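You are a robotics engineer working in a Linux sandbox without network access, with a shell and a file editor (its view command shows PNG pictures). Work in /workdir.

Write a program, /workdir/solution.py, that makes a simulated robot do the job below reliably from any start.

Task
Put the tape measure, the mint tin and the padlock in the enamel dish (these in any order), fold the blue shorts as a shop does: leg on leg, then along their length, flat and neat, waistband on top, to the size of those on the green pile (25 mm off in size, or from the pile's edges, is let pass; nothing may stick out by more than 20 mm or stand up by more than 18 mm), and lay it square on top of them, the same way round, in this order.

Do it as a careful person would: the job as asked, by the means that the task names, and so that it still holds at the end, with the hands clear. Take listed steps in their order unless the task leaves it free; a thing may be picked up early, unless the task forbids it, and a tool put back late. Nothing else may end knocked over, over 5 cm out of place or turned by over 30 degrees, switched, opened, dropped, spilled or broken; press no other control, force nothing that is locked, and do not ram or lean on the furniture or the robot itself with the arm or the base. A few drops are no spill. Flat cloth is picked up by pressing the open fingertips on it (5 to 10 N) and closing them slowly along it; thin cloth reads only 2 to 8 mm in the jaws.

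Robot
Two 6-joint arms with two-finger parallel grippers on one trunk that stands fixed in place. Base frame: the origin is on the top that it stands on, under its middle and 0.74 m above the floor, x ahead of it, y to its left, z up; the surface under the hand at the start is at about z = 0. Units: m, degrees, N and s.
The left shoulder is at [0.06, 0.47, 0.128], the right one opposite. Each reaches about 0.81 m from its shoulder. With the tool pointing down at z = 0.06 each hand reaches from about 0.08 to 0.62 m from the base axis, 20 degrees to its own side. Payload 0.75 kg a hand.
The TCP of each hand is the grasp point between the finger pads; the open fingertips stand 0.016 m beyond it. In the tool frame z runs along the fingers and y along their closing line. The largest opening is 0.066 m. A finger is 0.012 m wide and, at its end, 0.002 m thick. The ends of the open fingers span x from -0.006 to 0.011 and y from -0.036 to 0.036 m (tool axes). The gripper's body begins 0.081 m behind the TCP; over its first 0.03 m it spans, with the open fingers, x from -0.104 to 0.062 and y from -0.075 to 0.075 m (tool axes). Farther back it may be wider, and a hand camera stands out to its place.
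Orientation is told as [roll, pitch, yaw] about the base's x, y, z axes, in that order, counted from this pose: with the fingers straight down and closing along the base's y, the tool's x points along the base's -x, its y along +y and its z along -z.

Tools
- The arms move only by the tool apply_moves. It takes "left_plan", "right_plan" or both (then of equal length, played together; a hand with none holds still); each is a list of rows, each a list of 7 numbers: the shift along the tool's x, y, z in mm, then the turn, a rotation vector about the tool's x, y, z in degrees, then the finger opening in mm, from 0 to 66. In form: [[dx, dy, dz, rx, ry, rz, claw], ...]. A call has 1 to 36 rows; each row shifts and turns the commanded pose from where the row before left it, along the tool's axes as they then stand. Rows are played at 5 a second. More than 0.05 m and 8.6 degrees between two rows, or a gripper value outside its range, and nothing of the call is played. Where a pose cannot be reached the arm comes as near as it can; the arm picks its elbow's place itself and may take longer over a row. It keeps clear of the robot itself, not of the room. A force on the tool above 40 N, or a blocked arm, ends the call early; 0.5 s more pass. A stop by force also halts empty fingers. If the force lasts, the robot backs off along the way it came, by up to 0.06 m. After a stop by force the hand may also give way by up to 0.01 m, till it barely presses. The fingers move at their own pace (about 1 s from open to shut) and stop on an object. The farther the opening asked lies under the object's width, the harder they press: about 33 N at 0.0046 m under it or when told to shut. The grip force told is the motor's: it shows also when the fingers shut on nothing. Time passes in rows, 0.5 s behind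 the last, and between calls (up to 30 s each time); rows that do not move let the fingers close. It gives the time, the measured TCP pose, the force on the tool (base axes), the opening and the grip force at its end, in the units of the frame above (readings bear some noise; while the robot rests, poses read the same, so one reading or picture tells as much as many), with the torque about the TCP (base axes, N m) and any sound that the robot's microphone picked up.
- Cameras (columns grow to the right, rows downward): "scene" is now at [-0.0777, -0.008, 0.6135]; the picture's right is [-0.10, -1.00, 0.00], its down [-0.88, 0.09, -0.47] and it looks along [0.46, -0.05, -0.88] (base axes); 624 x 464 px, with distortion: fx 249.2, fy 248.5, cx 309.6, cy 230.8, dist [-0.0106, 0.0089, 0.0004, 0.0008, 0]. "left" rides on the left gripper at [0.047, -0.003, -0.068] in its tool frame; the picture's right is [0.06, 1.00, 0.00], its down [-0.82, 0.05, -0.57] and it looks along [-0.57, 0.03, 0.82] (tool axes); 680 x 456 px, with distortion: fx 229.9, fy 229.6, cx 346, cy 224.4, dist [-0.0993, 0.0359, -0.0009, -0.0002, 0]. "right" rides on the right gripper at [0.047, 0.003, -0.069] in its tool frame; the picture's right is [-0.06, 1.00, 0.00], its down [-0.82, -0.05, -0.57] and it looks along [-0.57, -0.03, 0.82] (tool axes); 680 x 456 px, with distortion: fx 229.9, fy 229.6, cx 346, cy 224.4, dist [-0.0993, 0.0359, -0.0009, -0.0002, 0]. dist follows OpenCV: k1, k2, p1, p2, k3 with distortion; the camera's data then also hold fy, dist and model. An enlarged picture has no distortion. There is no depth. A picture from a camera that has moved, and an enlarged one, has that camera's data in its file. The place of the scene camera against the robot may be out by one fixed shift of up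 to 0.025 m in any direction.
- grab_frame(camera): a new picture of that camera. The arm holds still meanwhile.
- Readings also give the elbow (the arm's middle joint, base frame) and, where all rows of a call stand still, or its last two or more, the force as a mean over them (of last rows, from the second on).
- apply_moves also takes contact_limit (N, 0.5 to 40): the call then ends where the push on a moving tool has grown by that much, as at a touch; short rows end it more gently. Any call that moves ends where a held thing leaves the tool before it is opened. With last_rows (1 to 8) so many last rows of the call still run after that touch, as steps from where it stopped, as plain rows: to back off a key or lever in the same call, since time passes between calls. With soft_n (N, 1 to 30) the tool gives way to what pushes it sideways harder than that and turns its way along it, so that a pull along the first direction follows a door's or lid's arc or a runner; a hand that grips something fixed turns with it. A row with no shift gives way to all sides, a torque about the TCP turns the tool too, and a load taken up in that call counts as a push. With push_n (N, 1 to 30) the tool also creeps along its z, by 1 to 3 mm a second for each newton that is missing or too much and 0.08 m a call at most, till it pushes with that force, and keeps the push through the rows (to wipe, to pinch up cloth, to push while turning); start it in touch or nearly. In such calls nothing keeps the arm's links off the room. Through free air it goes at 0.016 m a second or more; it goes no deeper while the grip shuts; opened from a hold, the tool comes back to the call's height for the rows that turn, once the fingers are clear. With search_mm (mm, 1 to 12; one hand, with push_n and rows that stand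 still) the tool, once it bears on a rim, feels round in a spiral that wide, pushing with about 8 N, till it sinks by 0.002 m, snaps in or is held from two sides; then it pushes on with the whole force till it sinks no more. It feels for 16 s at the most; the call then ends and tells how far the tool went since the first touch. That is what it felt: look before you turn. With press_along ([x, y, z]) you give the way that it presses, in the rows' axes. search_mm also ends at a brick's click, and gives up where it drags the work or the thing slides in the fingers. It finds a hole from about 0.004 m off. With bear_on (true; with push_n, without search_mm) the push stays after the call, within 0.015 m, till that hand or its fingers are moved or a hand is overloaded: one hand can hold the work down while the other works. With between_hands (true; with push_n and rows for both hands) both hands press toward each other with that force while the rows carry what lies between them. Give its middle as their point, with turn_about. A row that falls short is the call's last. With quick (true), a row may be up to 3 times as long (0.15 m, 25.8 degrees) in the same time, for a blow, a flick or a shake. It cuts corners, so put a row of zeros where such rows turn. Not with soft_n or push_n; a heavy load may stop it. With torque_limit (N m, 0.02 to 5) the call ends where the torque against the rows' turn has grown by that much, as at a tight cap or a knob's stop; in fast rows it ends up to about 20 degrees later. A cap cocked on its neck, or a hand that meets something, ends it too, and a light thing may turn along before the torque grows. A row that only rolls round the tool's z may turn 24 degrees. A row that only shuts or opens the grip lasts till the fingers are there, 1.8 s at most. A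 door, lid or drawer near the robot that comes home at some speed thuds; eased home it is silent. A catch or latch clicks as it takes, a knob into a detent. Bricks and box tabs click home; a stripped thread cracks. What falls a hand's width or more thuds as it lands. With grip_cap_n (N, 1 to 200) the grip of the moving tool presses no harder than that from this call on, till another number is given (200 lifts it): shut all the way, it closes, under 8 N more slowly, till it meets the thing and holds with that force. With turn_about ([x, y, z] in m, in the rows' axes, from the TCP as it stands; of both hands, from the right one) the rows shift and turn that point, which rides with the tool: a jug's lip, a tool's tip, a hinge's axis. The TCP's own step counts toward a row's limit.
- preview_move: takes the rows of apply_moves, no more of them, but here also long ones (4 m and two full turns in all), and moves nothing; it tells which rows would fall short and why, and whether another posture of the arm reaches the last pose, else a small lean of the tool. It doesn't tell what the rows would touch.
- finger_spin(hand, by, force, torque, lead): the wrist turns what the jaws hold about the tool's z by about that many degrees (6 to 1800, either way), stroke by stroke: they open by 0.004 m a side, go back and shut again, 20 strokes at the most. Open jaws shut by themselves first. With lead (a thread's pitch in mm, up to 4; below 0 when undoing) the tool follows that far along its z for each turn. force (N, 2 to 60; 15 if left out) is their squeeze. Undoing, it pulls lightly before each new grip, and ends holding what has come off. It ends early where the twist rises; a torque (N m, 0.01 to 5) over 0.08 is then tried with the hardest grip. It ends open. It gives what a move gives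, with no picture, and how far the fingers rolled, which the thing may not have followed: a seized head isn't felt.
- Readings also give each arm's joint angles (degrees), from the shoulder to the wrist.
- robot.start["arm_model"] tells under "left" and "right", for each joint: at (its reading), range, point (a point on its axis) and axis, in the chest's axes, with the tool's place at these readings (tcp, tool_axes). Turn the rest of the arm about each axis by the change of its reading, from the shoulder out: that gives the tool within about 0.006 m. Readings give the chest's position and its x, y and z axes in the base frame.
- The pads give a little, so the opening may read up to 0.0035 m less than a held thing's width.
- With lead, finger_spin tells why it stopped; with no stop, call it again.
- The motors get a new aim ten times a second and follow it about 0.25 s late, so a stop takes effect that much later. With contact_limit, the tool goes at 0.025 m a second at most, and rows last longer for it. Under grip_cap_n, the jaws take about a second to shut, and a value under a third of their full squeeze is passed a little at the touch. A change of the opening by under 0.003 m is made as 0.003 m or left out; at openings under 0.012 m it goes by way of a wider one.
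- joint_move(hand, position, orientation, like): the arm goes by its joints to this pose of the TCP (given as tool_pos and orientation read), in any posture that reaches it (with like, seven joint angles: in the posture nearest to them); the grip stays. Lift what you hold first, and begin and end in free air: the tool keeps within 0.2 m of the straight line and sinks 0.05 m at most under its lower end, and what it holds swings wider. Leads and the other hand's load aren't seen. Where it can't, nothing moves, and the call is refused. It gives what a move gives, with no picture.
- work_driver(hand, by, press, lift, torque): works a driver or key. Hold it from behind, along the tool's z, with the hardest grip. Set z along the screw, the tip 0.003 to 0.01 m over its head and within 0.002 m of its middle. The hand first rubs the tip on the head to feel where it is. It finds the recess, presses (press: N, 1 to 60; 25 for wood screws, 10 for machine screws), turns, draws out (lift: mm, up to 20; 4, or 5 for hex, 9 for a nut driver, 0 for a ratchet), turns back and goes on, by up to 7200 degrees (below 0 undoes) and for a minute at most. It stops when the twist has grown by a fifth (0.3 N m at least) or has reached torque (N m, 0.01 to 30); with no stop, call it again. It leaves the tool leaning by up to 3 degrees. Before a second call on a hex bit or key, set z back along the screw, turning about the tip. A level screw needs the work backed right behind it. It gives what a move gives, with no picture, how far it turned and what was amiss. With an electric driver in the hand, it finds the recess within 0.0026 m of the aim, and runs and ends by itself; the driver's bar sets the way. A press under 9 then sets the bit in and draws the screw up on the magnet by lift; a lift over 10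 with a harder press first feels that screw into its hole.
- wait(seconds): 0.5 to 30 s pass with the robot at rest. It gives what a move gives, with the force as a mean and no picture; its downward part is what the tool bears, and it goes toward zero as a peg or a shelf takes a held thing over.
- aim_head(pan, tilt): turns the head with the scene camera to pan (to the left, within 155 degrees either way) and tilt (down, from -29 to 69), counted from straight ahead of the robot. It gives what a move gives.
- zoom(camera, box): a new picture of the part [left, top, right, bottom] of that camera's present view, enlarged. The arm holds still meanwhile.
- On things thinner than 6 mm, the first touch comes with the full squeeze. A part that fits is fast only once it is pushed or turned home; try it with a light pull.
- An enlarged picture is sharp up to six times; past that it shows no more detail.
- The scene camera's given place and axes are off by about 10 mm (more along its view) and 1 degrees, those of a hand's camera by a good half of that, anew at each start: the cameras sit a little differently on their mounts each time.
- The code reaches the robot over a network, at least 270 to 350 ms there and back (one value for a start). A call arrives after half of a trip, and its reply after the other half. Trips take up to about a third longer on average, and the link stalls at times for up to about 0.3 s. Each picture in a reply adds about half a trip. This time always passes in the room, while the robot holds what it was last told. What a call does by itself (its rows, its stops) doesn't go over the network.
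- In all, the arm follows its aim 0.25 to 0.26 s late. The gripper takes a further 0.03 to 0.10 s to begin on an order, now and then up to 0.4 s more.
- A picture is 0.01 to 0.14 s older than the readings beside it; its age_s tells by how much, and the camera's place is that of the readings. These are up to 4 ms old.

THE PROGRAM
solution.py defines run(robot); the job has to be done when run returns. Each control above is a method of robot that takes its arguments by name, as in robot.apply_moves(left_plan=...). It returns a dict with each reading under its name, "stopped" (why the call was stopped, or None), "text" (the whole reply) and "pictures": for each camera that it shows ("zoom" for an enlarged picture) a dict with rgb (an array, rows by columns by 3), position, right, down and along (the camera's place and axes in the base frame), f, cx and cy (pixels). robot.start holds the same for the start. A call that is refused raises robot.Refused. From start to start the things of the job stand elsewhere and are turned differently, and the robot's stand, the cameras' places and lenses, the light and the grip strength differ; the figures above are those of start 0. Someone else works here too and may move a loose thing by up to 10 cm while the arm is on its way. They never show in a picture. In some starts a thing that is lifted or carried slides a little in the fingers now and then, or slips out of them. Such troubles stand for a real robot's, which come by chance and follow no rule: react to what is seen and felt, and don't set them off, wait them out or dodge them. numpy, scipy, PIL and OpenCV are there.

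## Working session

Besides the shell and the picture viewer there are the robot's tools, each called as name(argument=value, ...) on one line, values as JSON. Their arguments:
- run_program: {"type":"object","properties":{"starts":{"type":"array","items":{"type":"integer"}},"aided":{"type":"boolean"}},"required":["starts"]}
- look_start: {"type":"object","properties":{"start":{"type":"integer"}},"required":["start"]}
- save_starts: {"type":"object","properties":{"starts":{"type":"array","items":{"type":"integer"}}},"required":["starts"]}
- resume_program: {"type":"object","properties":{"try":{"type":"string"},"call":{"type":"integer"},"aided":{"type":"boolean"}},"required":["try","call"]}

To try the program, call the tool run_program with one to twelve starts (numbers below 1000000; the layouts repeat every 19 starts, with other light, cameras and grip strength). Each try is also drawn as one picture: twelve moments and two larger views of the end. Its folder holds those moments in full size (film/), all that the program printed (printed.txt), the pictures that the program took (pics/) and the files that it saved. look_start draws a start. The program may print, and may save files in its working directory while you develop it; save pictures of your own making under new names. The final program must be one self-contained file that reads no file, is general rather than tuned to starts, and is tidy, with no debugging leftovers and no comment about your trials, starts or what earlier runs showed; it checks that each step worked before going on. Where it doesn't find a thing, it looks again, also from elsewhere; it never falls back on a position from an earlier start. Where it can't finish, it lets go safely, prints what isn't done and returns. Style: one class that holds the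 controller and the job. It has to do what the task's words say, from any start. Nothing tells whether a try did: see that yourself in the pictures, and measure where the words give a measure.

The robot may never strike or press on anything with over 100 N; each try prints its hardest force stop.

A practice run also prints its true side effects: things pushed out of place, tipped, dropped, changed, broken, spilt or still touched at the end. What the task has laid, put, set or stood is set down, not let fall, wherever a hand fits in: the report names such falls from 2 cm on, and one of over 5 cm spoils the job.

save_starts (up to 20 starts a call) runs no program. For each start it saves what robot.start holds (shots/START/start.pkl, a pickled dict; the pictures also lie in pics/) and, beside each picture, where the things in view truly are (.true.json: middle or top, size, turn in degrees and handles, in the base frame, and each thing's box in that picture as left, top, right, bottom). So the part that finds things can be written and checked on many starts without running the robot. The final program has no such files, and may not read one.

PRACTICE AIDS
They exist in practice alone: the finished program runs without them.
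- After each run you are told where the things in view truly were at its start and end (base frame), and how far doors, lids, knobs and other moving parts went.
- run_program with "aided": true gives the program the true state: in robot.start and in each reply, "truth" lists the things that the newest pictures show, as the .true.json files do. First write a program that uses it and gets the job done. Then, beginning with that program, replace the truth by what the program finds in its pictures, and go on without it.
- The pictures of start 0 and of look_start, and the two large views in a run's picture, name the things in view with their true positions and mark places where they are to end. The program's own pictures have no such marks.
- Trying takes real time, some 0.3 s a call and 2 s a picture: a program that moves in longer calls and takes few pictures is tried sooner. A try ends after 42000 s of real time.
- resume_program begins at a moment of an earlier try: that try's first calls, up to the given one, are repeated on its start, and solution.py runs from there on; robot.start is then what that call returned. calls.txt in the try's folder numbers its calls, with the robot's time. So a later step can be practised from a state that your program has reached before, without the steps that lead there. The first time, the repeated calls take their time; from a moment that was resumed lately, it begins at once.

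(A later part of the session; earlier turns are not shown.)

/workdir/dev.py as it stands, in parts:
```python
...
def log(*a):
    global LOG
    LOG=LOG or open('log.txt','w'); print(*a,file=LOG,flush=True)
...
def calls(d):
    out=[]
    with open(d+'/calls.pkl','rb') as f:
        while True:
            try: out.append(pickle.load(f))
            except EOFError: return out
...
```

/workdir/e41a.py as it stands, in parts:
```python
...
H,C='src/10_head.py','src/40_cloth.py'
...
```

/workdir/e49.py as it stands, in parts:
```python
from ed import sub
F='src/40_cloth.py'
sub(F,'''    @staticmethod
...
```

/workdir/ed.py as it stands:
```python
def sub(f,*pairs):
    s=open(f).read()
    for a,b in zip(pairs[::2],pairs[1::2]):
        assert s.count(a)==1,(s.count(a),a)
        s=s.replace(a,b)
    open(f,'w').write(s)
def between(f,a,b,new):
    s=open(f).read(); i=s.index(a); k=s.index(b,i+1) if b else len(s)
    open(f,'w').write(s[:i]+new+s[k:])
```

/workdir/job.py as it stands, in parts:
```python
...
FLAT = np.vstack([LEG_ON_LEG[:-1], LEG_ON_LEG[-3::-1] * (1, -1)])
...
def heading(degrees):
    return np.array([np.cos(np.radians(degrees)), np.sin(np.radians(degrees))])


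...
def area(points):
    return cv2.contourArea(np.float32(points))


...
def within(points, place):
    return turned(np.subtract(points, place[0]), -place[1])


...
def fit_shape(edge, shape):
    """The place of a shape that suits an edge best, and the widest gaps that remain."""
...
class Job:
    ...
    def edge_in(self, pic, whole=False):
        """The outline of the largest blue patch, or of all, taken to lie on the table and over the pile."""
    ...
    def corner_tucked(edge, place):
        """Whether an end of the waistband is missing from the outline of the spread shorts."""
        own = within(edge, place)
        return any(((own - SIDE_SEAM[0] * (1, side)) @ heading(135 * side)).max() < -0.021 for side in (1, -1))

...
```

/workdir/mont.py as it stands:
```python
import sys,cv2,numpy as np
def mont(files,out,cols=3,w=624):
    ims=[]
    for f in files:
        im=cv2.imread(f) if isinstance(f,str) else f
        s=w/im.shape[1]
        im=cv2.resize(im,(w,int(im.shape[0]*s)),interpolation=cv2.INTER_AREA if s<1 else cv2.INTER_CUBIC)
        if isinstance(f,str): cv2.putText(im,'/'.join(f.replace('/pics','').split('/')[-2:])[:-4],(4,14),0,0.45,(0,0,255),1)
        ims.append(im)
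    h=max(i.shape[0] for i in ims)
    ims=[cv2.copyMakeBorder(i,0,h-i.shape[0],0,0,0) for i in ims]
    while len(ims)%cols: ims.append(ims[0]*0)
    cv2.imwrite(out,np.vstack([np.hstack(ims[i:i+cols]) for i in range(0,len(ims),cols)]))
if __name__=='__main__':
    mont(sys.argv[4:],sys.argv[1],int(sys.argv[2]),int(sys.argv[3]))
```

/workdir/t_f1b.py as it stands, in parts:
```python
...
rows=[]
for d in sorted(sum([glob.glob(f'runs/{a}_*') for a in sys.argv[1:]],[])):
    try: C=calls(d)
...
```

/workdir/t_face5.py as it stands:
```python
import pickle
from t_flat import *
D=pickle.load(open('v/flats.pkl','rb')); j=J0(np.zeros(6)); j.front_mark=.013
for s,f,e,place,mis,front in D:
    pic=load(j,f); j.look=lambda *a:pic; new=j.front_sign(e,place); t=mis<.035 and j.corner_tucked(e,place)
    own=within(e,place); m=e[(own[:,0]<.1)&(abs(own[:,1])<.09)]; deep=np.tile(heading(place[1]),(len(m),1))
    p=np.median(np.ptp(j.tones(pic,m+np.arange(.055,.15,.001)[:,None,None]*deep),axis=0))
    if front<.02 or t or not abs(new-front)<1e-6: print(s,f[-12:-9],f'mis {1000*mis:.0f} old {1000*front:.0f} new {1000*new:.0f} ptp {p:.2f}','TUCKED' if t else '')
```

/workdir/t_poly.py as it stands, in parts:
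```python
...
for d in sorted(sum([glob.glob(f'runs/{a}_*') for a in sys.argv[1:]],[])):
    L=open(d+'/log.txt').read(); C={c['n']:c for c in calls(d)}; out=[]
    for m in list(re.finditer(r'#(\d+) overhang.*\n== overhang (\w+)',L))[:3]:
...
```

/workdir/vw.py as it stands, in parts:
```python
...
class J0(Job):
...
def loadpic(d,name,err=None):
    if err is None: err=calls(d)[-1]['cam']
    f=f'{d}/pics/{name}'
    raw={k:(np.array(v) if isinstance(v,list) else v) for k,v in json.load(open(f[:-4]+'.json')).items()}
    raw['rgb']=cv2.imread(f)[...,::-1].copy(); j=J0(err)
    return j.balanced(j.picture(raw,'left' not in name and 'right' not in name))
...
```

View /workdir/v/a.png

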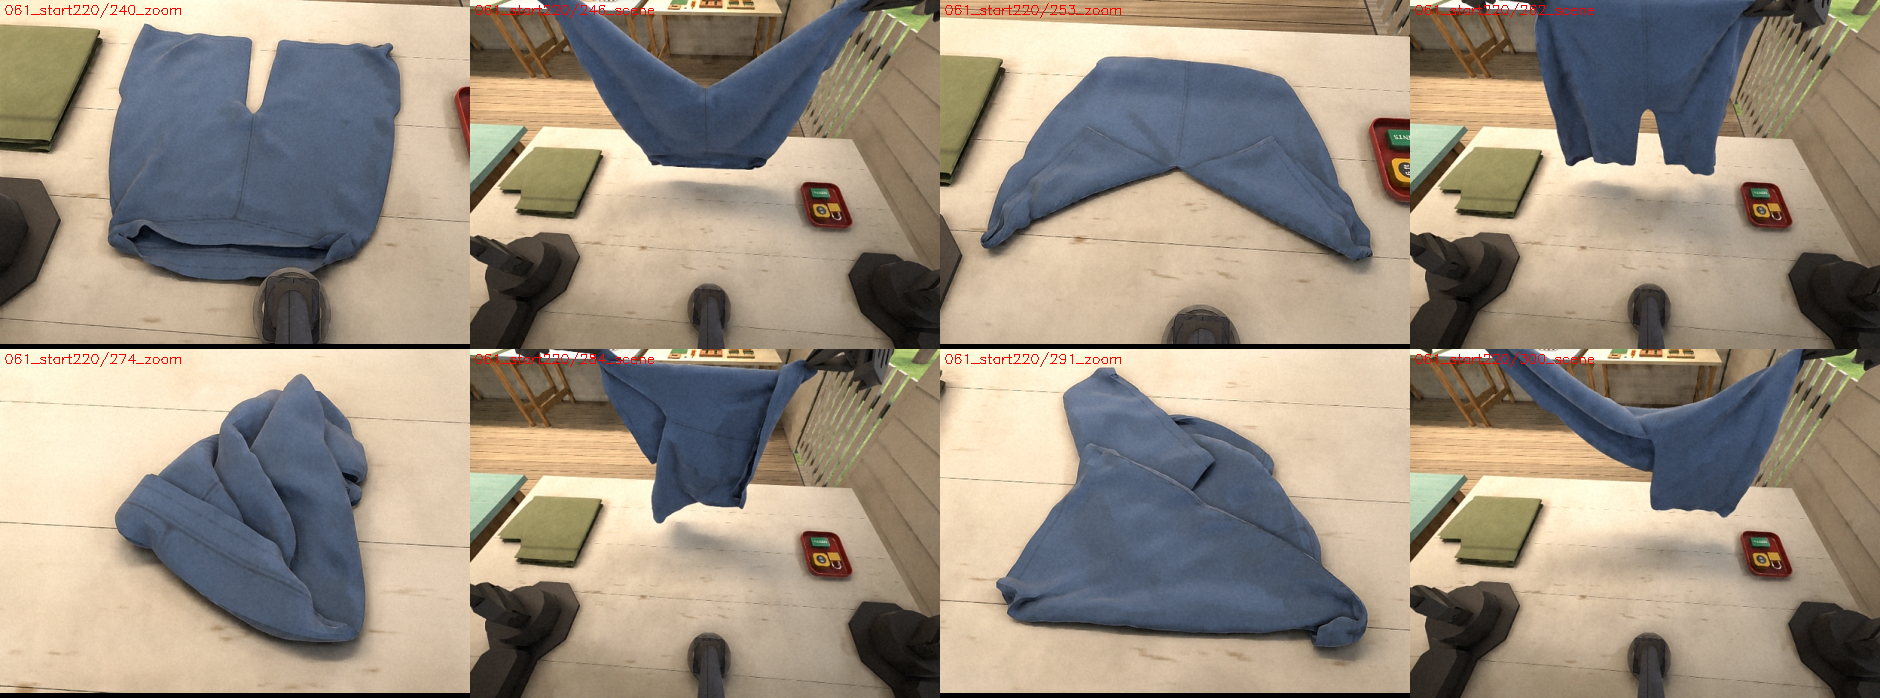

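```bash
cd /workdir; export OMP_NUM_THREADS=1; cat > t_tuck.py <<'E'
"""corner gaps of flat states in calibrated (aided) logs"""
import sys,glob,re
from vw import *
from mont import mont
R=[]
for d in sorted(sum([glob.glob(f'runs/{a}_*') for a in sys.argv[1:]],[])):
    try: C={c['n']:c for c in calls(d)}; L=open(d+'/log.txt').read()
    except Exception: continue
    for m in re.finditer(r'#(\d+) survey (\d+_zoom.png).*\n#(\d+) front_sign',L):
        c=C[int(m[1])]; j=J0(c['cam']); vars(j).update(c['state'])
        try: e=j.edge_in(loadpic(d,m[2],c['cam']))
        except Exception: continue
        place,mis=fit_shape(e,FLAT); own=within(e,place)
        if mis<.035: R.append(([round(1000*np.max((own-k)@heading(w))) for k,w in (((0,.187),135),((0,-.187),-135))],round(area(e)/area(FLAT),2),round(place[0][0],3),d+'/pics/'+m[2]))
R.sort(key=lambda r:min(r[0])); print(len(R),[min(r[0]) for r in R],'median area',np.median([r[1] for r in R]))
ims=[]
for g,a,x,f in R[:12]:
    im=cv2.resize(cv2.imread(f),(470,350)); cv2.putText(im,f'{f[14:17]} {g} a{a} x{x}',(3,22),0,.7,(0,0,255),2); ims.append(im)
mont(ims,'v/a.png',4,470)
E
time python3 t_tuck.py 039 040 041 044
```

```text
0 [] median area nan
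numpy/_core/fromnumeric.py:3860: RuntimeWarning: Mean of empty slice.
  return _methods._mean(a, axis=axis, dtype=dtype,
numpy/_core/_methods.py:144: RuntimeWarning: invalid value encountered in scalar divide
  ret = ret.dtype.type(ret / rcount)
Traceback (most recent call last):
  File "/workdir/t_tuck.py", line 19, in <module>
    mont(ims,'v/a.png',4,470)
    ~~~~^^^^^^^^^^^^^^^^^^^^^
  File "/workdir/mont.py", line 10, in mont
    h=max(i.shape[0] for i in ims)
ValueError: max() iterable argument is empty

real	0m2.089s
user	0m1.744s
sys	0m0.101s
```

View /workdir/v/a.png

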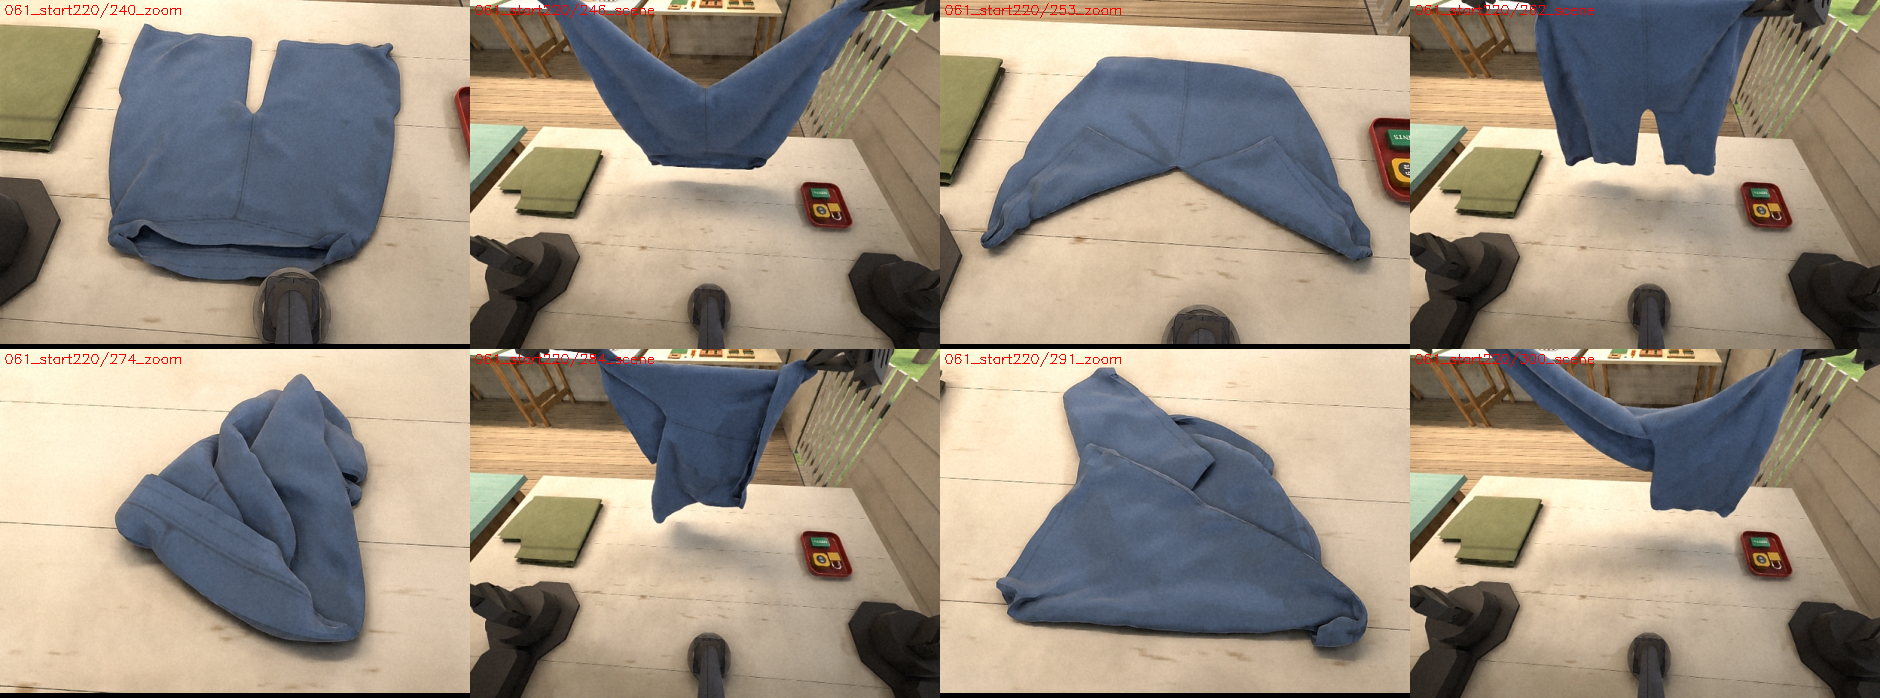

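```bash
cd /workdir; export OMP_NUM_THREADS=1; grep -B3 -m1 front_sign runs/044_start205/log.txt | cut -c1-120; ls runs/044_start205/pics | wc -l; python3 - <<'E'
from ed import sub
sub('t_tuck.py',r"""re.finditer(r'#(\d+) survey (\d+_zoom.png).*\n#(\d+) front_sign',L)""",r"""re.finditer(r'#(\d+) survey (\d+_zoom.png).*\n(?:[^#].*\n)*#(\d+) front_sign',L)""","""        try: e=j.edge_in(loadpic(d,m[2],c['cam']))
        except Exception: continue""","""        try: e=j.edge_in(loadpic(d,m[2],c['cam']))
        except Exception as x: print(d,x); continue""")
E
time python3 t_tuck.py 039 040 041 044 2>&1 | tail -8 | cut -c1-600
```

```text
#123 survey 150_scene.png ([[0.576, -0.197, 0.014], [0.591, 0.362, 0.014], [0.123, 0.252, 0.024], [0.107, -0.093, 0.012]
#124 survey 151_zoom.png ([[0.576, -0.197, 0.014], [0.591, 0.362, 0.014], [0.123, 0.252, 0.024], [0.107, -0.093, 0.012]]
  area 0.96 flat 0.021 strip 0.234
#125 front_sign 152_zoom.png ([[0.576, -0.197, 0.014], [0.591, 0.362, 0.014], [0.123, 0.252, 0.024], [0.107, -0.093, 0.0
162
48 [-44, -35, -33, -23, -20, -19, -19, -18, -16, -16, -15, -15, -15, -14, -13, -13, -13, -12, -12, -12, -11, -10, -10, -10, -10, -10, -10, -9, -9, -9, -8, -8, -8, -8, -7, -7, -7, -7, -6, -6, -6, -6, -6, -5, -4, -4, -3, -1] median area 0.95
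real	0m5.691s
user	0m5.184s
sys	0m0.206s
```

View /workdir/v/a.png

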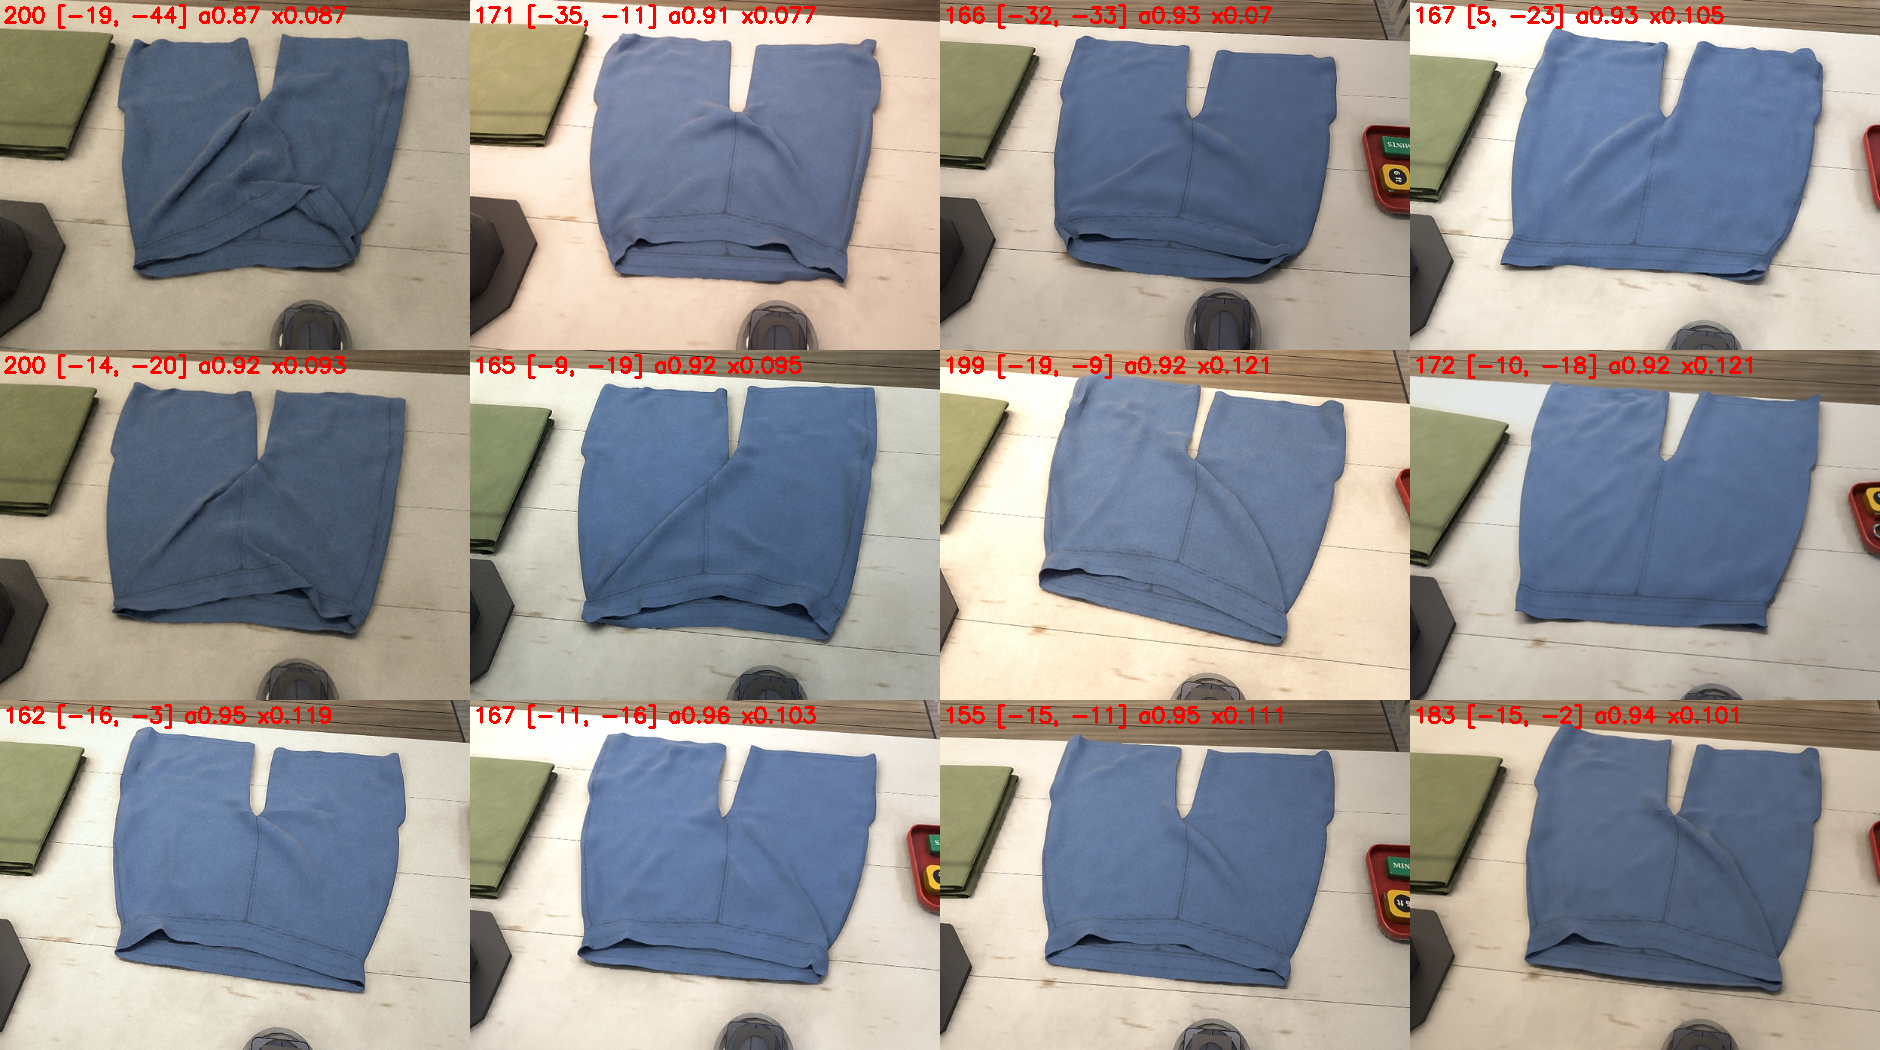

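```bash
cd /workdir; export OMP_NUM_THREADS=1; python3 - <<'E'
from ed import sub
sub('src/40_cloth.py','.max() < -0.021 for side','.max() < -0.026 for side')
E
sh build.sh; cp job.py solution.py; rm -rf src_062; cp -r src src_062; diff solution_059.py solution.py; awk 'length>120{print FILENAME": "FNR}' solution.py; python3 -m py_compile solution.py && python3 t_face5.py | grep -c nan; grep -n "open(\|import \|/workdir" solution.py
```

```text
895,896c895,896
<     def stitching(pic, edge, deep):
<         """How clearly the waistband's two rows of stitches run beside each point of an edge."""
---
>     def tones(pic, grid):
>         """The logarithm of the brightness at points of cloth that lies on the table."""
897a898,902
>         pixels = project(pic, np.insert(grid, 2, 0.005, axis=-1))
>         return ndimage.map_coordinates(shade, pixels.T[::-1], order=1, mode="nearest").reshape(grid.shape[:-1])
> 
>     def stitching(self, pic, edge, deep):
>         """How clearly the waistband's two rows of stitches run beside each point of an edge."""
903,905c908
<             pixels = project(pic, np.insert(grid, 2, 0.005, axis=3))
<             tone = ndimage.map_coordinates(shade, pixels.T[::-1], order=1, mode="nearest").reshape(grid.shape[:3])
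<             tone = ndimage.uniform_filter1d(tone, 5, axis=2)
---
>             tone = ndimage.uniform_filter1d(self.tones(pic, grid), 5, axis=2)
943c946,949
<         """How clearly the spread shorts show their front, whose waistband lies short of the back's."""
---
>         """How clearly the spread shorts show their front, whose waistband lies short of the back's.
> 
>         It is not a number where the waist gapes too widely to tell.
>         """
947c953
<             return np.inf
---
>             return np.nan
950c956
<         return max(np.median(self.stitching(pic, middle + short * deep, deep))
---
>         sign = max(np.median(self.stitching(pic, middle + short * deep, deep))
951a958,965
>         below_band = self.tones(pic, middle + np.arange(0.055, 0.15, 0.001)[:, None, None] * deep)
>         return np.nan if sign <= self.front_mark and np.median(np.ptp(below_band, axis=0)) > 0.38 else sign
> 
>     @staticmethod
>     def corner_tucked(edge, place):
>         """Whether an end of the waistband is missing from the outline of the spread shorts."""
>         own = within(edge, place)
>         return any(((own - SIDE_SEAM[0] * (1, side)) @ heading(135 * side)).max() < -0.026 for side in (1, -1))
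1381a1396
>         flat = misfit < 0.035 and not self.corner_tucked(edge, place)
1383,1384c1398,1399
<         front = self.front_sign(edge, place) if nearly_flat else np.inf
<         ends = misfit < 0.035 and front > self.front_mark and self.seam_ends(edge, place[1], -1)
---
>         front = self.front_sign(edge, place) if nearly_flat else np.nan
>         ends = flat and front > self.front_mark and self.seam_ends(edge, place[1], -1)
4
2:from collections import namedtuple
3:from itertools import product
5:import cv2
6:import numpy as np
7:from scipy import ndimage
8:from scipy.optimize import least_squares
9:from scipy.spatial import cKDTree
10:from scipy.spatial.transform import Rotation as Rot
```

run_program(starts=[247,248,249,250,251,252,253,254,255,256,257,258], aided=false)

```text
start 247: the program ran to its end; ended at 894 s after 425 calls; force stops 1, the hardest at 49 N; side effects: none; picture: runs/062_start247/film.png
truly, at the start (base frame, m): tape measure middle [0.599, -0.27, 0.01], turned 73.0 degrees; pocket dish top [0.31, -0.36, 0.004], turned 90.0 degrees; mint tin middle [0.535, -0.19, 0.009], turned -136.0 degrees; padlock middle [0.454, -0.405, 0.008], turned -123.0 degrees; blue shorts middle [0.348, 0.095, 0.029], its own corners (two of the hem, then the upper outer ends) [[0.425, 0.04, 0.008], [0.425, 0.157, 0.001], [0.272, 0.11, 0.002], [0.384, 0.003, 0.005]], the middle of its top edge [0.278, 0.004, 0.002], 20% lying open; folded green shorts middle [0.416, 0.495, 0.024], turned 107.0 degrees; folded green shorts middle [0.422, 0.498, 0.008], turned 105.0 degrees; enamel dish middle [0.31, -0.36, 0.013], turned 90.0 degrees
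truly, at the end (base frame, m): tape measure middle [0.28, -0.338, 0.014], turned -179.0 degrees; pocket dish top [0.311, -0.36, 0.004], turned 90.0 degrees; mint tin middle [0.35, -0.366, 0.013], turned -87.0 degrees; padlock middle [0.282, -0.386, 0.012], turned 92.0 degrees; blue shorts middle [0.429, 0.484, 0.042], its own corners (two of the hem, then the upper outer ends) [[0.329, 0.632, 0.048], [0.33, 0.646, 0.035], [0.276, 0.493, 0.037], [0.337, 0.459, 0.034]], the middle of its top edge [0.318, 0.326, 0.048], 31% lying open; enamel dish middle [0.311, -0.36, 0.013], turned 90.0 degrees; folded green shorts middle [0.408, 0.501, 0.024], turned 108.0 degrees; folded green shorts middle [0.415, 0.498, 0.008], turned 107.0 degrees
Looking at the shorts again: the cloth slipped.

start 248: the program ran to its end; ended at 616 s after 300 calls; force stops 0; side effects: none; picture: runs/062_start248/film.png
truly, at the start (base frame, m): tape measure middle [0.492, -0.327, 0.01], turned -167.0 degrees; pocket dish top [0.327, -0.295, 0.004], turned -171.0 degrees; mint tin middle [0.533, -0.205, 0.009], turned 61.0 degrees; padlock middle [0.351, -0.138, 0.008], turned -84.0 degrees; blue shorts middle [0.358, 0.049, 0.029], its own corners (two of the hem, then the upper outer ends) [[0.432, -0.01, 0.008], [0.439, 0.107, 0.001], [0.283, 0.068, 0.002], [0.389, -0.044, 0.005]], the middle of its top edge [0.283, -0.038, 0.002], 20% lying open; enamel dish middle [0.327, -0.295, 0.013], turned -171.0 degrees
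truly, at the end (base frame, m): tape measure middle [0.346, -0.262, 0.014], turned -173.0 degrees; pocket dish top [0.327, -0.295, 0.004], turned -171.0 degrees; mint tin middle [0.336, -0.336, 0.013], turned 7.0 degrees; padlock middle [0.297, -0.268, 0.012], turned 4.0 degrees; blue shorts middle [0.375, 0.439, 0.041], its own corners (two of the hem, then the upper outer ends) [[0.277, 0.602, 0.033], [0.282, 0.618, 0.038], [0.218, 0.447, 0.033], [0.233, 0.439, 0.052]], the middle of its top edge [0.274, 0.267, 0.044], 32% lying open; folded green shorts middle [0.356, 0.464, 0.024], turned 106.0 degrees; folded green shorts middle [0.362, 0.462, 0.008], turned 105.0 degrees; enamel dish middle [0.327, -0.295, 0.013], turned -171.0 degrees
Looking at the shorts again: the cloth slipped.

start 249: the program ran to its end; ended at 412 s after 216 calls; force stops 0; side effects: none; picture: runs/062_start249/film.png
truly, at the start (base frame, m): tape measure middle [0.42, -0.392, 0.01], turned 71.0 degrees; pocket dish top [0.26, -0.31, 0.004], turned 90.0 degrees; mint tin middle [0.351, -0.167, 0.009], turned -123.0 degrees; padlock middle [0.514, -0.423, 0.008], turned -154.0 degrees; blue shorts middle [0.354, 0.136, 0.029], its own corners (two of the hem, then the upper outer ends) [[0.384, 0.046, 0.008], [0.453, 0.141, 0.001], [0.301, 0.192, 0.002], [0.329, 0.041, 0.005]], the middle of its top edge [0.243, 0.104, 0.002], 20% lying open; folded green shorts middle [0.366, 0.449, 0.024], turned 101.0 degrees; folded green shorts middle [0.369, 0.456, 0.008], turned 99.0 degrees; enamel dish middle [0.26, -0.31, 0.013], turned 90.0 degrees
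truly, at the end (base frame, m): tape measure middle [0.245, -0.288, 0.014], turned -176.0 degrees; pocket dish top [0.265, -0.31, 0.004], turned 90.0 degrees; mint tin middle [0.309, -0.315, 0.013], turned -84.0 degrees; padlock middle [0.239, -0.341, 0.012], turned 99.0 degrees; blue shorts middle [0.359, 0.449, 0.043], its own corners (two of the hem, then the upper outer ends) [[0.293, 0.574, 0.033], [0.241, 0.582, 0.043], [0.214, 0.471, 0.033], [0.221, 0.479, 0.063]], the middle of its top edge [0.246, 0.3, 0.047], 29% lying open; folded green shorts middle [0.345, 0.457, 0.024], turned 106.0 degrees; folded green shorts middle [0.351, 0.455, 0.008], turned 105.0 degrees; enamel dish middle [0.265, -0.31, 0.013], turned 90.0 degrees

start 250: the program ran to its end; ended at 678 s after 338 calls; force stops 0; side effects: none; picture: runs/062_start250/film.png
truly, at the start (base frame, m): tape measure middle [0.331, -0.191, 0.01], turned 76.0 degrees; pocket dish top [0.26, -0.31, 0.004], turned 90.0 degrees; mint tin middle [0.512, -0.233, 0.009], turned -101.0 degrees; padlock middle [0.427, -0.399, 0.008], turned 100.0 degrees; blue shorts middle [0.367, 0.13, 0.029], its own corners (two of the hem, then the upper outer ends) [[0.441, 0.071, 0.008], [0.447, 0.188, 0.001], [0.292, 0.148, 0.002], [0.399, 0.037, 0.005]], the middle of its top edge [0.293, 0.042, 0.002], 20% lying open; folded green shorts middle [0.343, 0.54, 0.024], turned 102.0 degrees; folded green shorts middle [0.346, 0.547, 0.008], turned 99.0 degrees; enamel dish middle [0.26, -0.31, 0.013], turned 90.0 degrees
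truly, at the end (base frame, m): tape measure middle [0.229, -0.284, 0.014], turned 88.0 degrees; pocket dish top [0.26, -0.311, 0.004], turned 90.0 degrees; mint tin middle [0.301, -0.309, 0.013], turned -93.0 degrees; padlock middle [0.231, -0.338, 0.012], turned 88.0 degrees; blue shorts middle [0.358, 0.513, 0.044], its own corners (two of the hem, then the upper outer ends) [[0.286, 0.639, 0.034], [0.319, 0.687, 0.043], [0.211, 0.548, 0.03], [0.204, 0.544, 0.062]], the middle of its top edge [0.219, 0.384, 0.056], 28% lying open; folded green shorts middle [0.345, 0.535, 0.024], turned 92.0 degrees; folded green shorts middle [0.351, 0.539, 0.008], turned 91.0 degrees; enamel dish middle [0.26, -0.311, 0.013], turned 90.0 degrees
Looking at the shorts again: the cloth slipped.
Looking at the shorts again: the fingers caught too little cloth.
Looking at the shorts again: the cloth slipped.

start 251: the program ran to its end; ended at 402 s after 218 calls; force stops 0; side effects: none; picture: runs/062_start251/film.png
truly, at the start (base frame, m): tape measure middle [0.58, -0.204, 0.01], turned -61.0 degrees; pocket dish top [0.31, -0.31, 0.004], turned 90.0 degrees; mint tin middle [0.331, -0.151, 0.009], turned -139.0 degrees; padlock middle [0.42, -0.421, 0.008], turned 83.0 degrees; blue shorts middle [0.412, 0.06, 0.029], its own corners (two of the hem, then the upper outer ends) [[0.494, 0.012, 0.008], [0.483, 0.129, 0.001], [0.335, 0.066, 0.002], [0.457, -0.028, 0.005]], the middle of its top edge [0.351, -0.038, 0.002], 20% lying open; enamel dish middle [0.31, -0.31, 0.013], turned 90.0 degrees
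truly, at the end (base frame, m): tape measure middle [0.282, -0.289, 0.014], turned -3.0 degrees; pocket dish top [0.311, -0.31, 0.004], turned 90.0 degrees; mint tin middle [0.354, -0.311, 0.013], turned -93.0 degrees; padlock middle [0.282, -0.333, 0.012], turned 88.0 degrees; blue shorts middle [0.412, 0.525, 0.042], its own corners (two of the hem, then the upper outer ends) [[0.383, 0.689, 0.033], [0.373, 0.709, 0.03], [0.306, 0.634, 0.044], [0.29, 0.604, 0.05]], the middle of its top edge [0.25, 0.456, 0.034], 30% lying open; folded green shorts middle [0.403, 0.553, 0.024], turned 77.0 degrees; folded green shorts middle [0.407, 0.551, 0.008], turned 76.0 degrees; enamel dish middle [0.311, -0.31, 0.013], turned 90.0 degrees

start 252: the program ran to its end; ended at 975 s after 482 calls; force stops 0; side effects: none; picture: runs/062_start252/film.png
truly, at the start (base frame, m): tape measure middle [0.393, -0.428, 0.01], turned -7.0 degrees; pocket dish top [0.26, -0.31, 0.004], turned 90.0 degrees; mint tin middle [0.418, -0.257, 0.009], turned 69.0 degrees; padlock middle [0.484, -0.143, 0.008], turned 164.0 degrees; blue shorts middle [0.337, 0.089, 0.029], its own corners (two of the hem, then the upper outer ends) [[0.418, 0.038, 0.008], [0.41, 0.155, 0.001], [0.26, 0.098, 0.002], [0.379, -0.001, 0.005]], the middle of its top edge [0.273, -0.007, 0.002], 20% lying open; enamel dish middle [0.26, -0.31, 0.013], turned 90.0 degrees
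truly, at the end (base frame, m): tape measure middle [0.228, -0.284, 0.014], turned 88.0 degrees; pocket dish top [0.26, -0.31, 0.004], turned 90.0 degrees; mint tin middle [0.299, -0.31, 0.013], turned 87.0 degrees; padlock middle [0.23, -0.335, 0.012], turned 87.0 degrees; blue shorts middle [0.361, 0.589, 0.042], its own corners (two of the hem, then the upper outer ends) [[0.282, 0.751, 0.031], [0.303, 0.76, 0.05], [0.212, 0.62, 0.045], [0.232, 0.651, 0.039]], the middle of its top edge [0.225, 0.463, 0.054], 30% lying open; folded green shorts middle [0.345, 0.606, 0.024], turned 92.0 degrees; folded green shorts middle [0.349, 0.612, 0.008], turned 92.0 degrees; enamel dish middle [0.26, -0.31, 0.013], turned 90.0 degrees
Looking at the shorts again: the fingers caught too little cloth.
Looking at the shorts again: the fingers caught too little cloth.

start 253: the program ran to its end; ended at 1297 s after 608 calls; force stops 0; side effects: none; picture: runs/062_start253/film.png
truly, at the start (base frame, m): tape measure middle [0.448, -0.416, 0.01], turned 154.0 degrees; pocket dish top [0.31, -0.36, 0.004], turned 90.0 degrees; mint tin middle [0.556, -0.415, 0.009], turned 147.0 degrees; padlock middle [0.522, -0.324, 0.008], turned 76.0 degrees; blue shorts middle [0.378, 0.015, 0.029], its own corners (two of the hem, then the upper outer ends) [[0.411, -0.075, 0.008], [0.477, 0.022, 0.001], [0.324, 0.069, 0.002], [0.357, -0.082, 0.005]], the middle of its top edge [0.269, -0.022, 0.002], 20% lying open; folded green shorts middle [0.372, 0.485, 0.024], turned 97.0 degrees; folded green shorts middle [0.377, 0.495, 0.008], turned 94.0 degrees; enamel dish middle [0.31, -0.36, 0.013], turned 90.0 degrees
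truly, at the end (base frame, m): tape measure middle [0.284, -0.339, 0.014], turned -95.0 degrees; pocket dish top [0.311, -0.361, 0.004], turned 90.0 degrees; mint tin middle [0.353, -0.362, 0.013], turned -94.0 degrees; padlock middle [0.28, -0.386, 0.012], turned 86.0 degrees; blue shorts middle [0.399, 0.459, 0.043], its own corners (two of the hem, then the upper outer ends) [[0.385, 0.632, 0.034], [0.36, 0.605, 0.035], [0.257, 0.498, 0.067], [0.266, 0.477, 0.046]], the middle of its top edge [0.266, 0.328, 0.056], 30% lying open; folded green shorts middle [0.382, 0.486, 0.024], turned 94.0 degrees; enamel dish middle [0.311, -0.361, 0.013], turned 90.0 degrees; folded green shorts middle [0.386, 0.49, 0.008], turned 95.0 degrees
Looking at the shorts again: they do not lie neatly on the pile.
Looking at the shorts again: they do not lie leg on leg.

start 254: the program ran to its end; ended at 429 s after 235 calls; force stops 0; side effects: none; picture: runs/062_start254/film.png
truly, at the start (base frame, m): tape measure middle [0.567, -0.36, 0.01], turned -29.0 degrees; pocket dish top [0.38, -0.334, 0.004], turned -29.0 degrees; mint tin middle [0.529, -0.228, 0.009], turned 160.0 degrees; padlock middle [0.607, -0.278, 0.008], turned -13.0 degrees; blue shorts middle [0.337, 0.067, 0.029], its own corners (two of the hem, then the upper outer ends) [[0.395, -0.009, 0.008], [0.429, 0.102, 0.001], [0.269, 0.102, 0.002], [0.344, -0.032, 0.005]], the middle of its top edge [0.243, 0.0, 0.002], 20% lying open; folded green shorts middle [0.347, 0.385, 0.024], turned 97.0 degrees; folded green shorts middle [0.352, 0.394, 0.008], turned 94.0 degrees
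truly, at the end (base frame, m): tape measure middle [0.354, -0.348, 0.014], turned -26.0 degrees; pocket dish top [0.384, -0.332, 0.004], turned -29.0 degrees; mint tin middle [0.403, -0.298, 0.013], turned 154.0 degrees; padlock middle [0.396, -0.368, 0.012], turned 151.0 degrees; blue shorts middle [0.367, 0.362, 0.042], its own corners (two of the hem, then the upper outer ends) [[0.289, 0.525, 0.033], [0.28, 0.531, 0.057], [0.219, 0.393, 0.045], [0.23, 0.406, 0.06]], the middle of its top edge [0.232, 0.221, 0.048], 30% lying open; enamel dish middle [0.384, -0.332, 0.013], turned -29.0 degrees; folded green shorts middle [0.349, 0.384, 0.024], turned 96.0 degrees; folded green shorts middle [0.354, 0.39, 0.008], turned 95.0 degrees

start 255: the program ran to its end; ended at 547 s after 273 calls; force stops 0; side effects: none; picture: runs/062_start255/film.png
truly, at the start (base frame, m): tape measure middle [0.462, -0.456, 0.01], turned 122.0 degrees; pocket dish top [0.26, -0.31, 0.004], turned 90.0 degrees; mint tin middle [0.538, -0.289, 0.009], turned -50.0 degrees; padlock middle [0.52, -0.205, 0.008], turned 82.0 degrees; blue shorts middle [0.299, 0.111, 0.029], its own corners (two of the hem, then the upper outer ends) [[0.356, 0.034, 0.008], [0.392, 0.145, 0.001], [0.232, 0.147, 0.002], [0.305, 0.012, 0.005]], the middle of its top edge [0.204, 0.045, 0.002], 20% lying open; folded green shorts middle [0.354, 0.567, 0.024], turned 84.0 degrees; folded green shorts middle [0.362, 0.572, 0.008], turned 81.0 degrees; enamel dish middle [0.26, -0.31, 0.013], turned 90.0 degrees
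truly, at the end (base frame, m): tape measure middle [0.233, -0.295, 0.014], turned 177.0 degrees; pocket dish top [0.26, -0.313, 0.004], turned 90.0 degrees; mint tin middle [0.302, -0.318, 0.013], turned 88.0 degrees; padlock middle [0.228, -0.342, 0.012], turned 89.0 degrees; blue shorts middle [0.38, 0.532, 0.042], its own corners (two of the hem, then the upper outer ends) [[0.36, 0.722, 0.032], [0.345, 0.705, 0.05], [0.262, 0.62, 0.04], [0.259, 0.625, 0.053]], the middle of its top edge [0.207, 0.449, 0.048], 30% lying open; folded green shorts middle [0.378, 0.558, 0.024], turned 78.0 degrees; folded green shorts middle [0.383, 0.555, 0.008], turned 78.0 degrees; enamel dish middle [0.26, -0.313, 0.013], turned 90.0 degrees
Looking at the shorts again: the cloth slipped.

start 256: the program ran to its end; ended at 474 s after 243 calls; force stops 0; side effects: none; picture: runs/062_start256/film.png
truly, at the start (base frame, m): tape measure middle [0.457, -0.23, 0.01], turned -102.0 degrees; pocket dish top [0.361, -0.381, 0.004], turned 11.0 degrees; mint tin middle [0.54, -0.255, 0.009], turned 156.0 degrees; padlock middle [0.446, -0.079, 0.008], turned 19.0 degrees; blue shorts middle [0.312, 0.116, 0.029], its own corners (two of the hem, then the upper outer ends) [[0.37, 0.04, 0.008], [0.404, 0.152, 0.001], [0.244, 0.151, 0.002], [0.32, 0.017, 0.005]], the middle of its top edge [0.219, 0.048, 0.002], 20% lying open; enamel dish middle [0.361, -0.381, 0.013], turned 11.0 degrees
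truly, at the end (base frame, m): tape measure middle [0.38, -0.349, 0.014], turned -79.0 degrees; pocket dish top [0.36, -0.381, 0.004], turned 11.0 degrees; mint tin middle [0.37, -0.422, 0.013], turned -170.0 degrees; padlock middle [0.331, -0.356, 0.012], turned 12.0 degrees; blue shorts middle [0.384, 0.563, 0.042], its own corners (two of the hem, then the upper outer ends) [[0.338, 0.73, 0.033], [0.344, 0.755, 0.047], [0.246, 0.626, 0.041], [0.265, 0.64, 0.06]], the middle of its top edge [0.22, 0.463, 0.05], 30% lying open; folded green shorts middle [0.37, 0.587, 0.024], turned 82.0 degrees; folded green shorts middle [0.377, 0.589, 0.008], turned 82.0 degrees; enamel dish middle [0.36, -0.381, 0.013], turned 11.0 degrees

start 257: the program ran to its end; ended at 846 s after 441 calls; force stops 0; side effects: none; picture: runs/062_start257/film.png
truly, at the start (base frame, m): tape measure middle [0.528, -0.382, 0.01], turned 67.0 degrees; pocket dish top [0.392, -0.389, 0.004], turned 81.0 degrees; mint tin middle [0.421, -0.15, 0.009], turned -42.0 degrees; padlock middle [0.548, -0.252, 0.008], turned 18.0 degrees; blue shorts middle [0.404, 0.053, 0.029], its own corners (two of the hem, then the upper outer ends) [[0.456, -0.026, 0.008], [0.499, 0.083, 0.001], [0.339, 0.094, 0.002], [0.405, -0.046, 0.005]], the middle of its top edge [0.306, -0.007, 0.002], 20% lying open; enamel dish middle [0.392, -0.389, 0.013], turned 81.0 degrees
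truly, at the end (base frame, m): tape measure middle [0.37, -0.361, 0.014], turned 172.0 degrees; pocket dish top [0.394, -0.389, 0.004], turned 81.0 degrees; mint tin middle [0.436, -0.396, 0.013], turned 83.0 degrees; padlock middle [0.363, -0.412, 0.012], turned 84.0 degrees; blue shorts middle [0.384, 0.405, 0.042], its own corners (two of the hem, then the upper outer ends) [[0.381, 0.57, 0.034], [0.38, 0.591, 0.04], [0.264, 0.489, 0.038], [0.277, 0.504, 0.061]], the middle of its top edge [0.199, 0.34, 0.053], 30% lying open; enamel dish middle [0.394, -0.389, 0.013], turned 81.0 degrees; folded green shorts middle [0.378, 0.438, 0.024], turned 72.0 degrees; folded green shorts middle [0.378, 0.434, 0.008], turned 70.0 degrees
Looking at the shorts again: the way to the cloth was blocked.
Looking at the shorts again: they do not lie leg on leg.
Looking at the shorts again: the way to the cloth was blocked.
Looking at the shorts again: they do not lie leg on leg.
Looking at the shorts again: the fingers caught too little cloth.
Looking at the shorts again: they do not lie square on the pile.
Looking at the shorts again: they do not lie leg on leg.

start 258: the program ran to its end; ended at 458 s after 247 calls; force stops 0; side effects: none; picture: runs/062_start258/film.png
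truly, at the start (base frame, m): tape measure middle [0.53, -0.176, 0.01], turned -29.0 degrees; pocket dish top [0.31, -0.36, 0.004], turned 90.0 degrees; mint tin middle [0.398, -0.163, 0.009], turned 122.0 degrees; padlock middle [0.507, -0.384, 0.008], turned 34.0 degrees; blue shorts middle [0.385, 0.028, 0.029], its own corners (two of the hem, then the upper outer ends) [[0.414, -0.062, 0.008], [0.484, 0.031, 0.001], [0.333, 0.085, 0.002], [0.359, -0.067, 0.005]], the middle of its top edge [0.274, -0.003, 0.002], 20% lying open; folded green shorts middle [0.355, 0.506, 0.024], turned 93.0 degrees; folded green shorts middle [0.362, 0.518, 0.008], turned 90.0 degrees; enamel dish middle [0.31, -0.36, 0.013], turned 90.0 degrees
truly, at the end (base frame, m): tape measure middle [0.283, -0.339, 0.014], turned 3.0 degrees; pocket dish top [0.312, -0.36, 0.004], turned 90.0 degrees; mint tin middle [0.353, -0.357, 0.013], turned 91.0 degrees; padlock middle [0.283, -0.385, 0.012], turned 94.0 degrees; blue shorts middle [0.381, 0.484, 0.042], its own corners (two of the hem, then the upper outer ends) [[0.333, 0.653, 0.033], [0.304, 0.642, 0.042], [0.231, 0.509, 0.048], [0.235, 0.532, 0.049]], the middle of its top edge [0.23, 0.35, 0.041], 31% lying open; folded green shorts middle [0.361, 0.509, 0.024], turned 93.0 degrees; folded green shorts middle [0.366, 0.513, 0.008], turned 92.0 degrees; enamel dish middle [0.312, -0.36, 0.013], turned 90.0 degrees; clay flower pot middle [-0.11, 0.62, 0.05], turned 90.0 degrees
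Looking at the shorts again: the cloth slipped.
```

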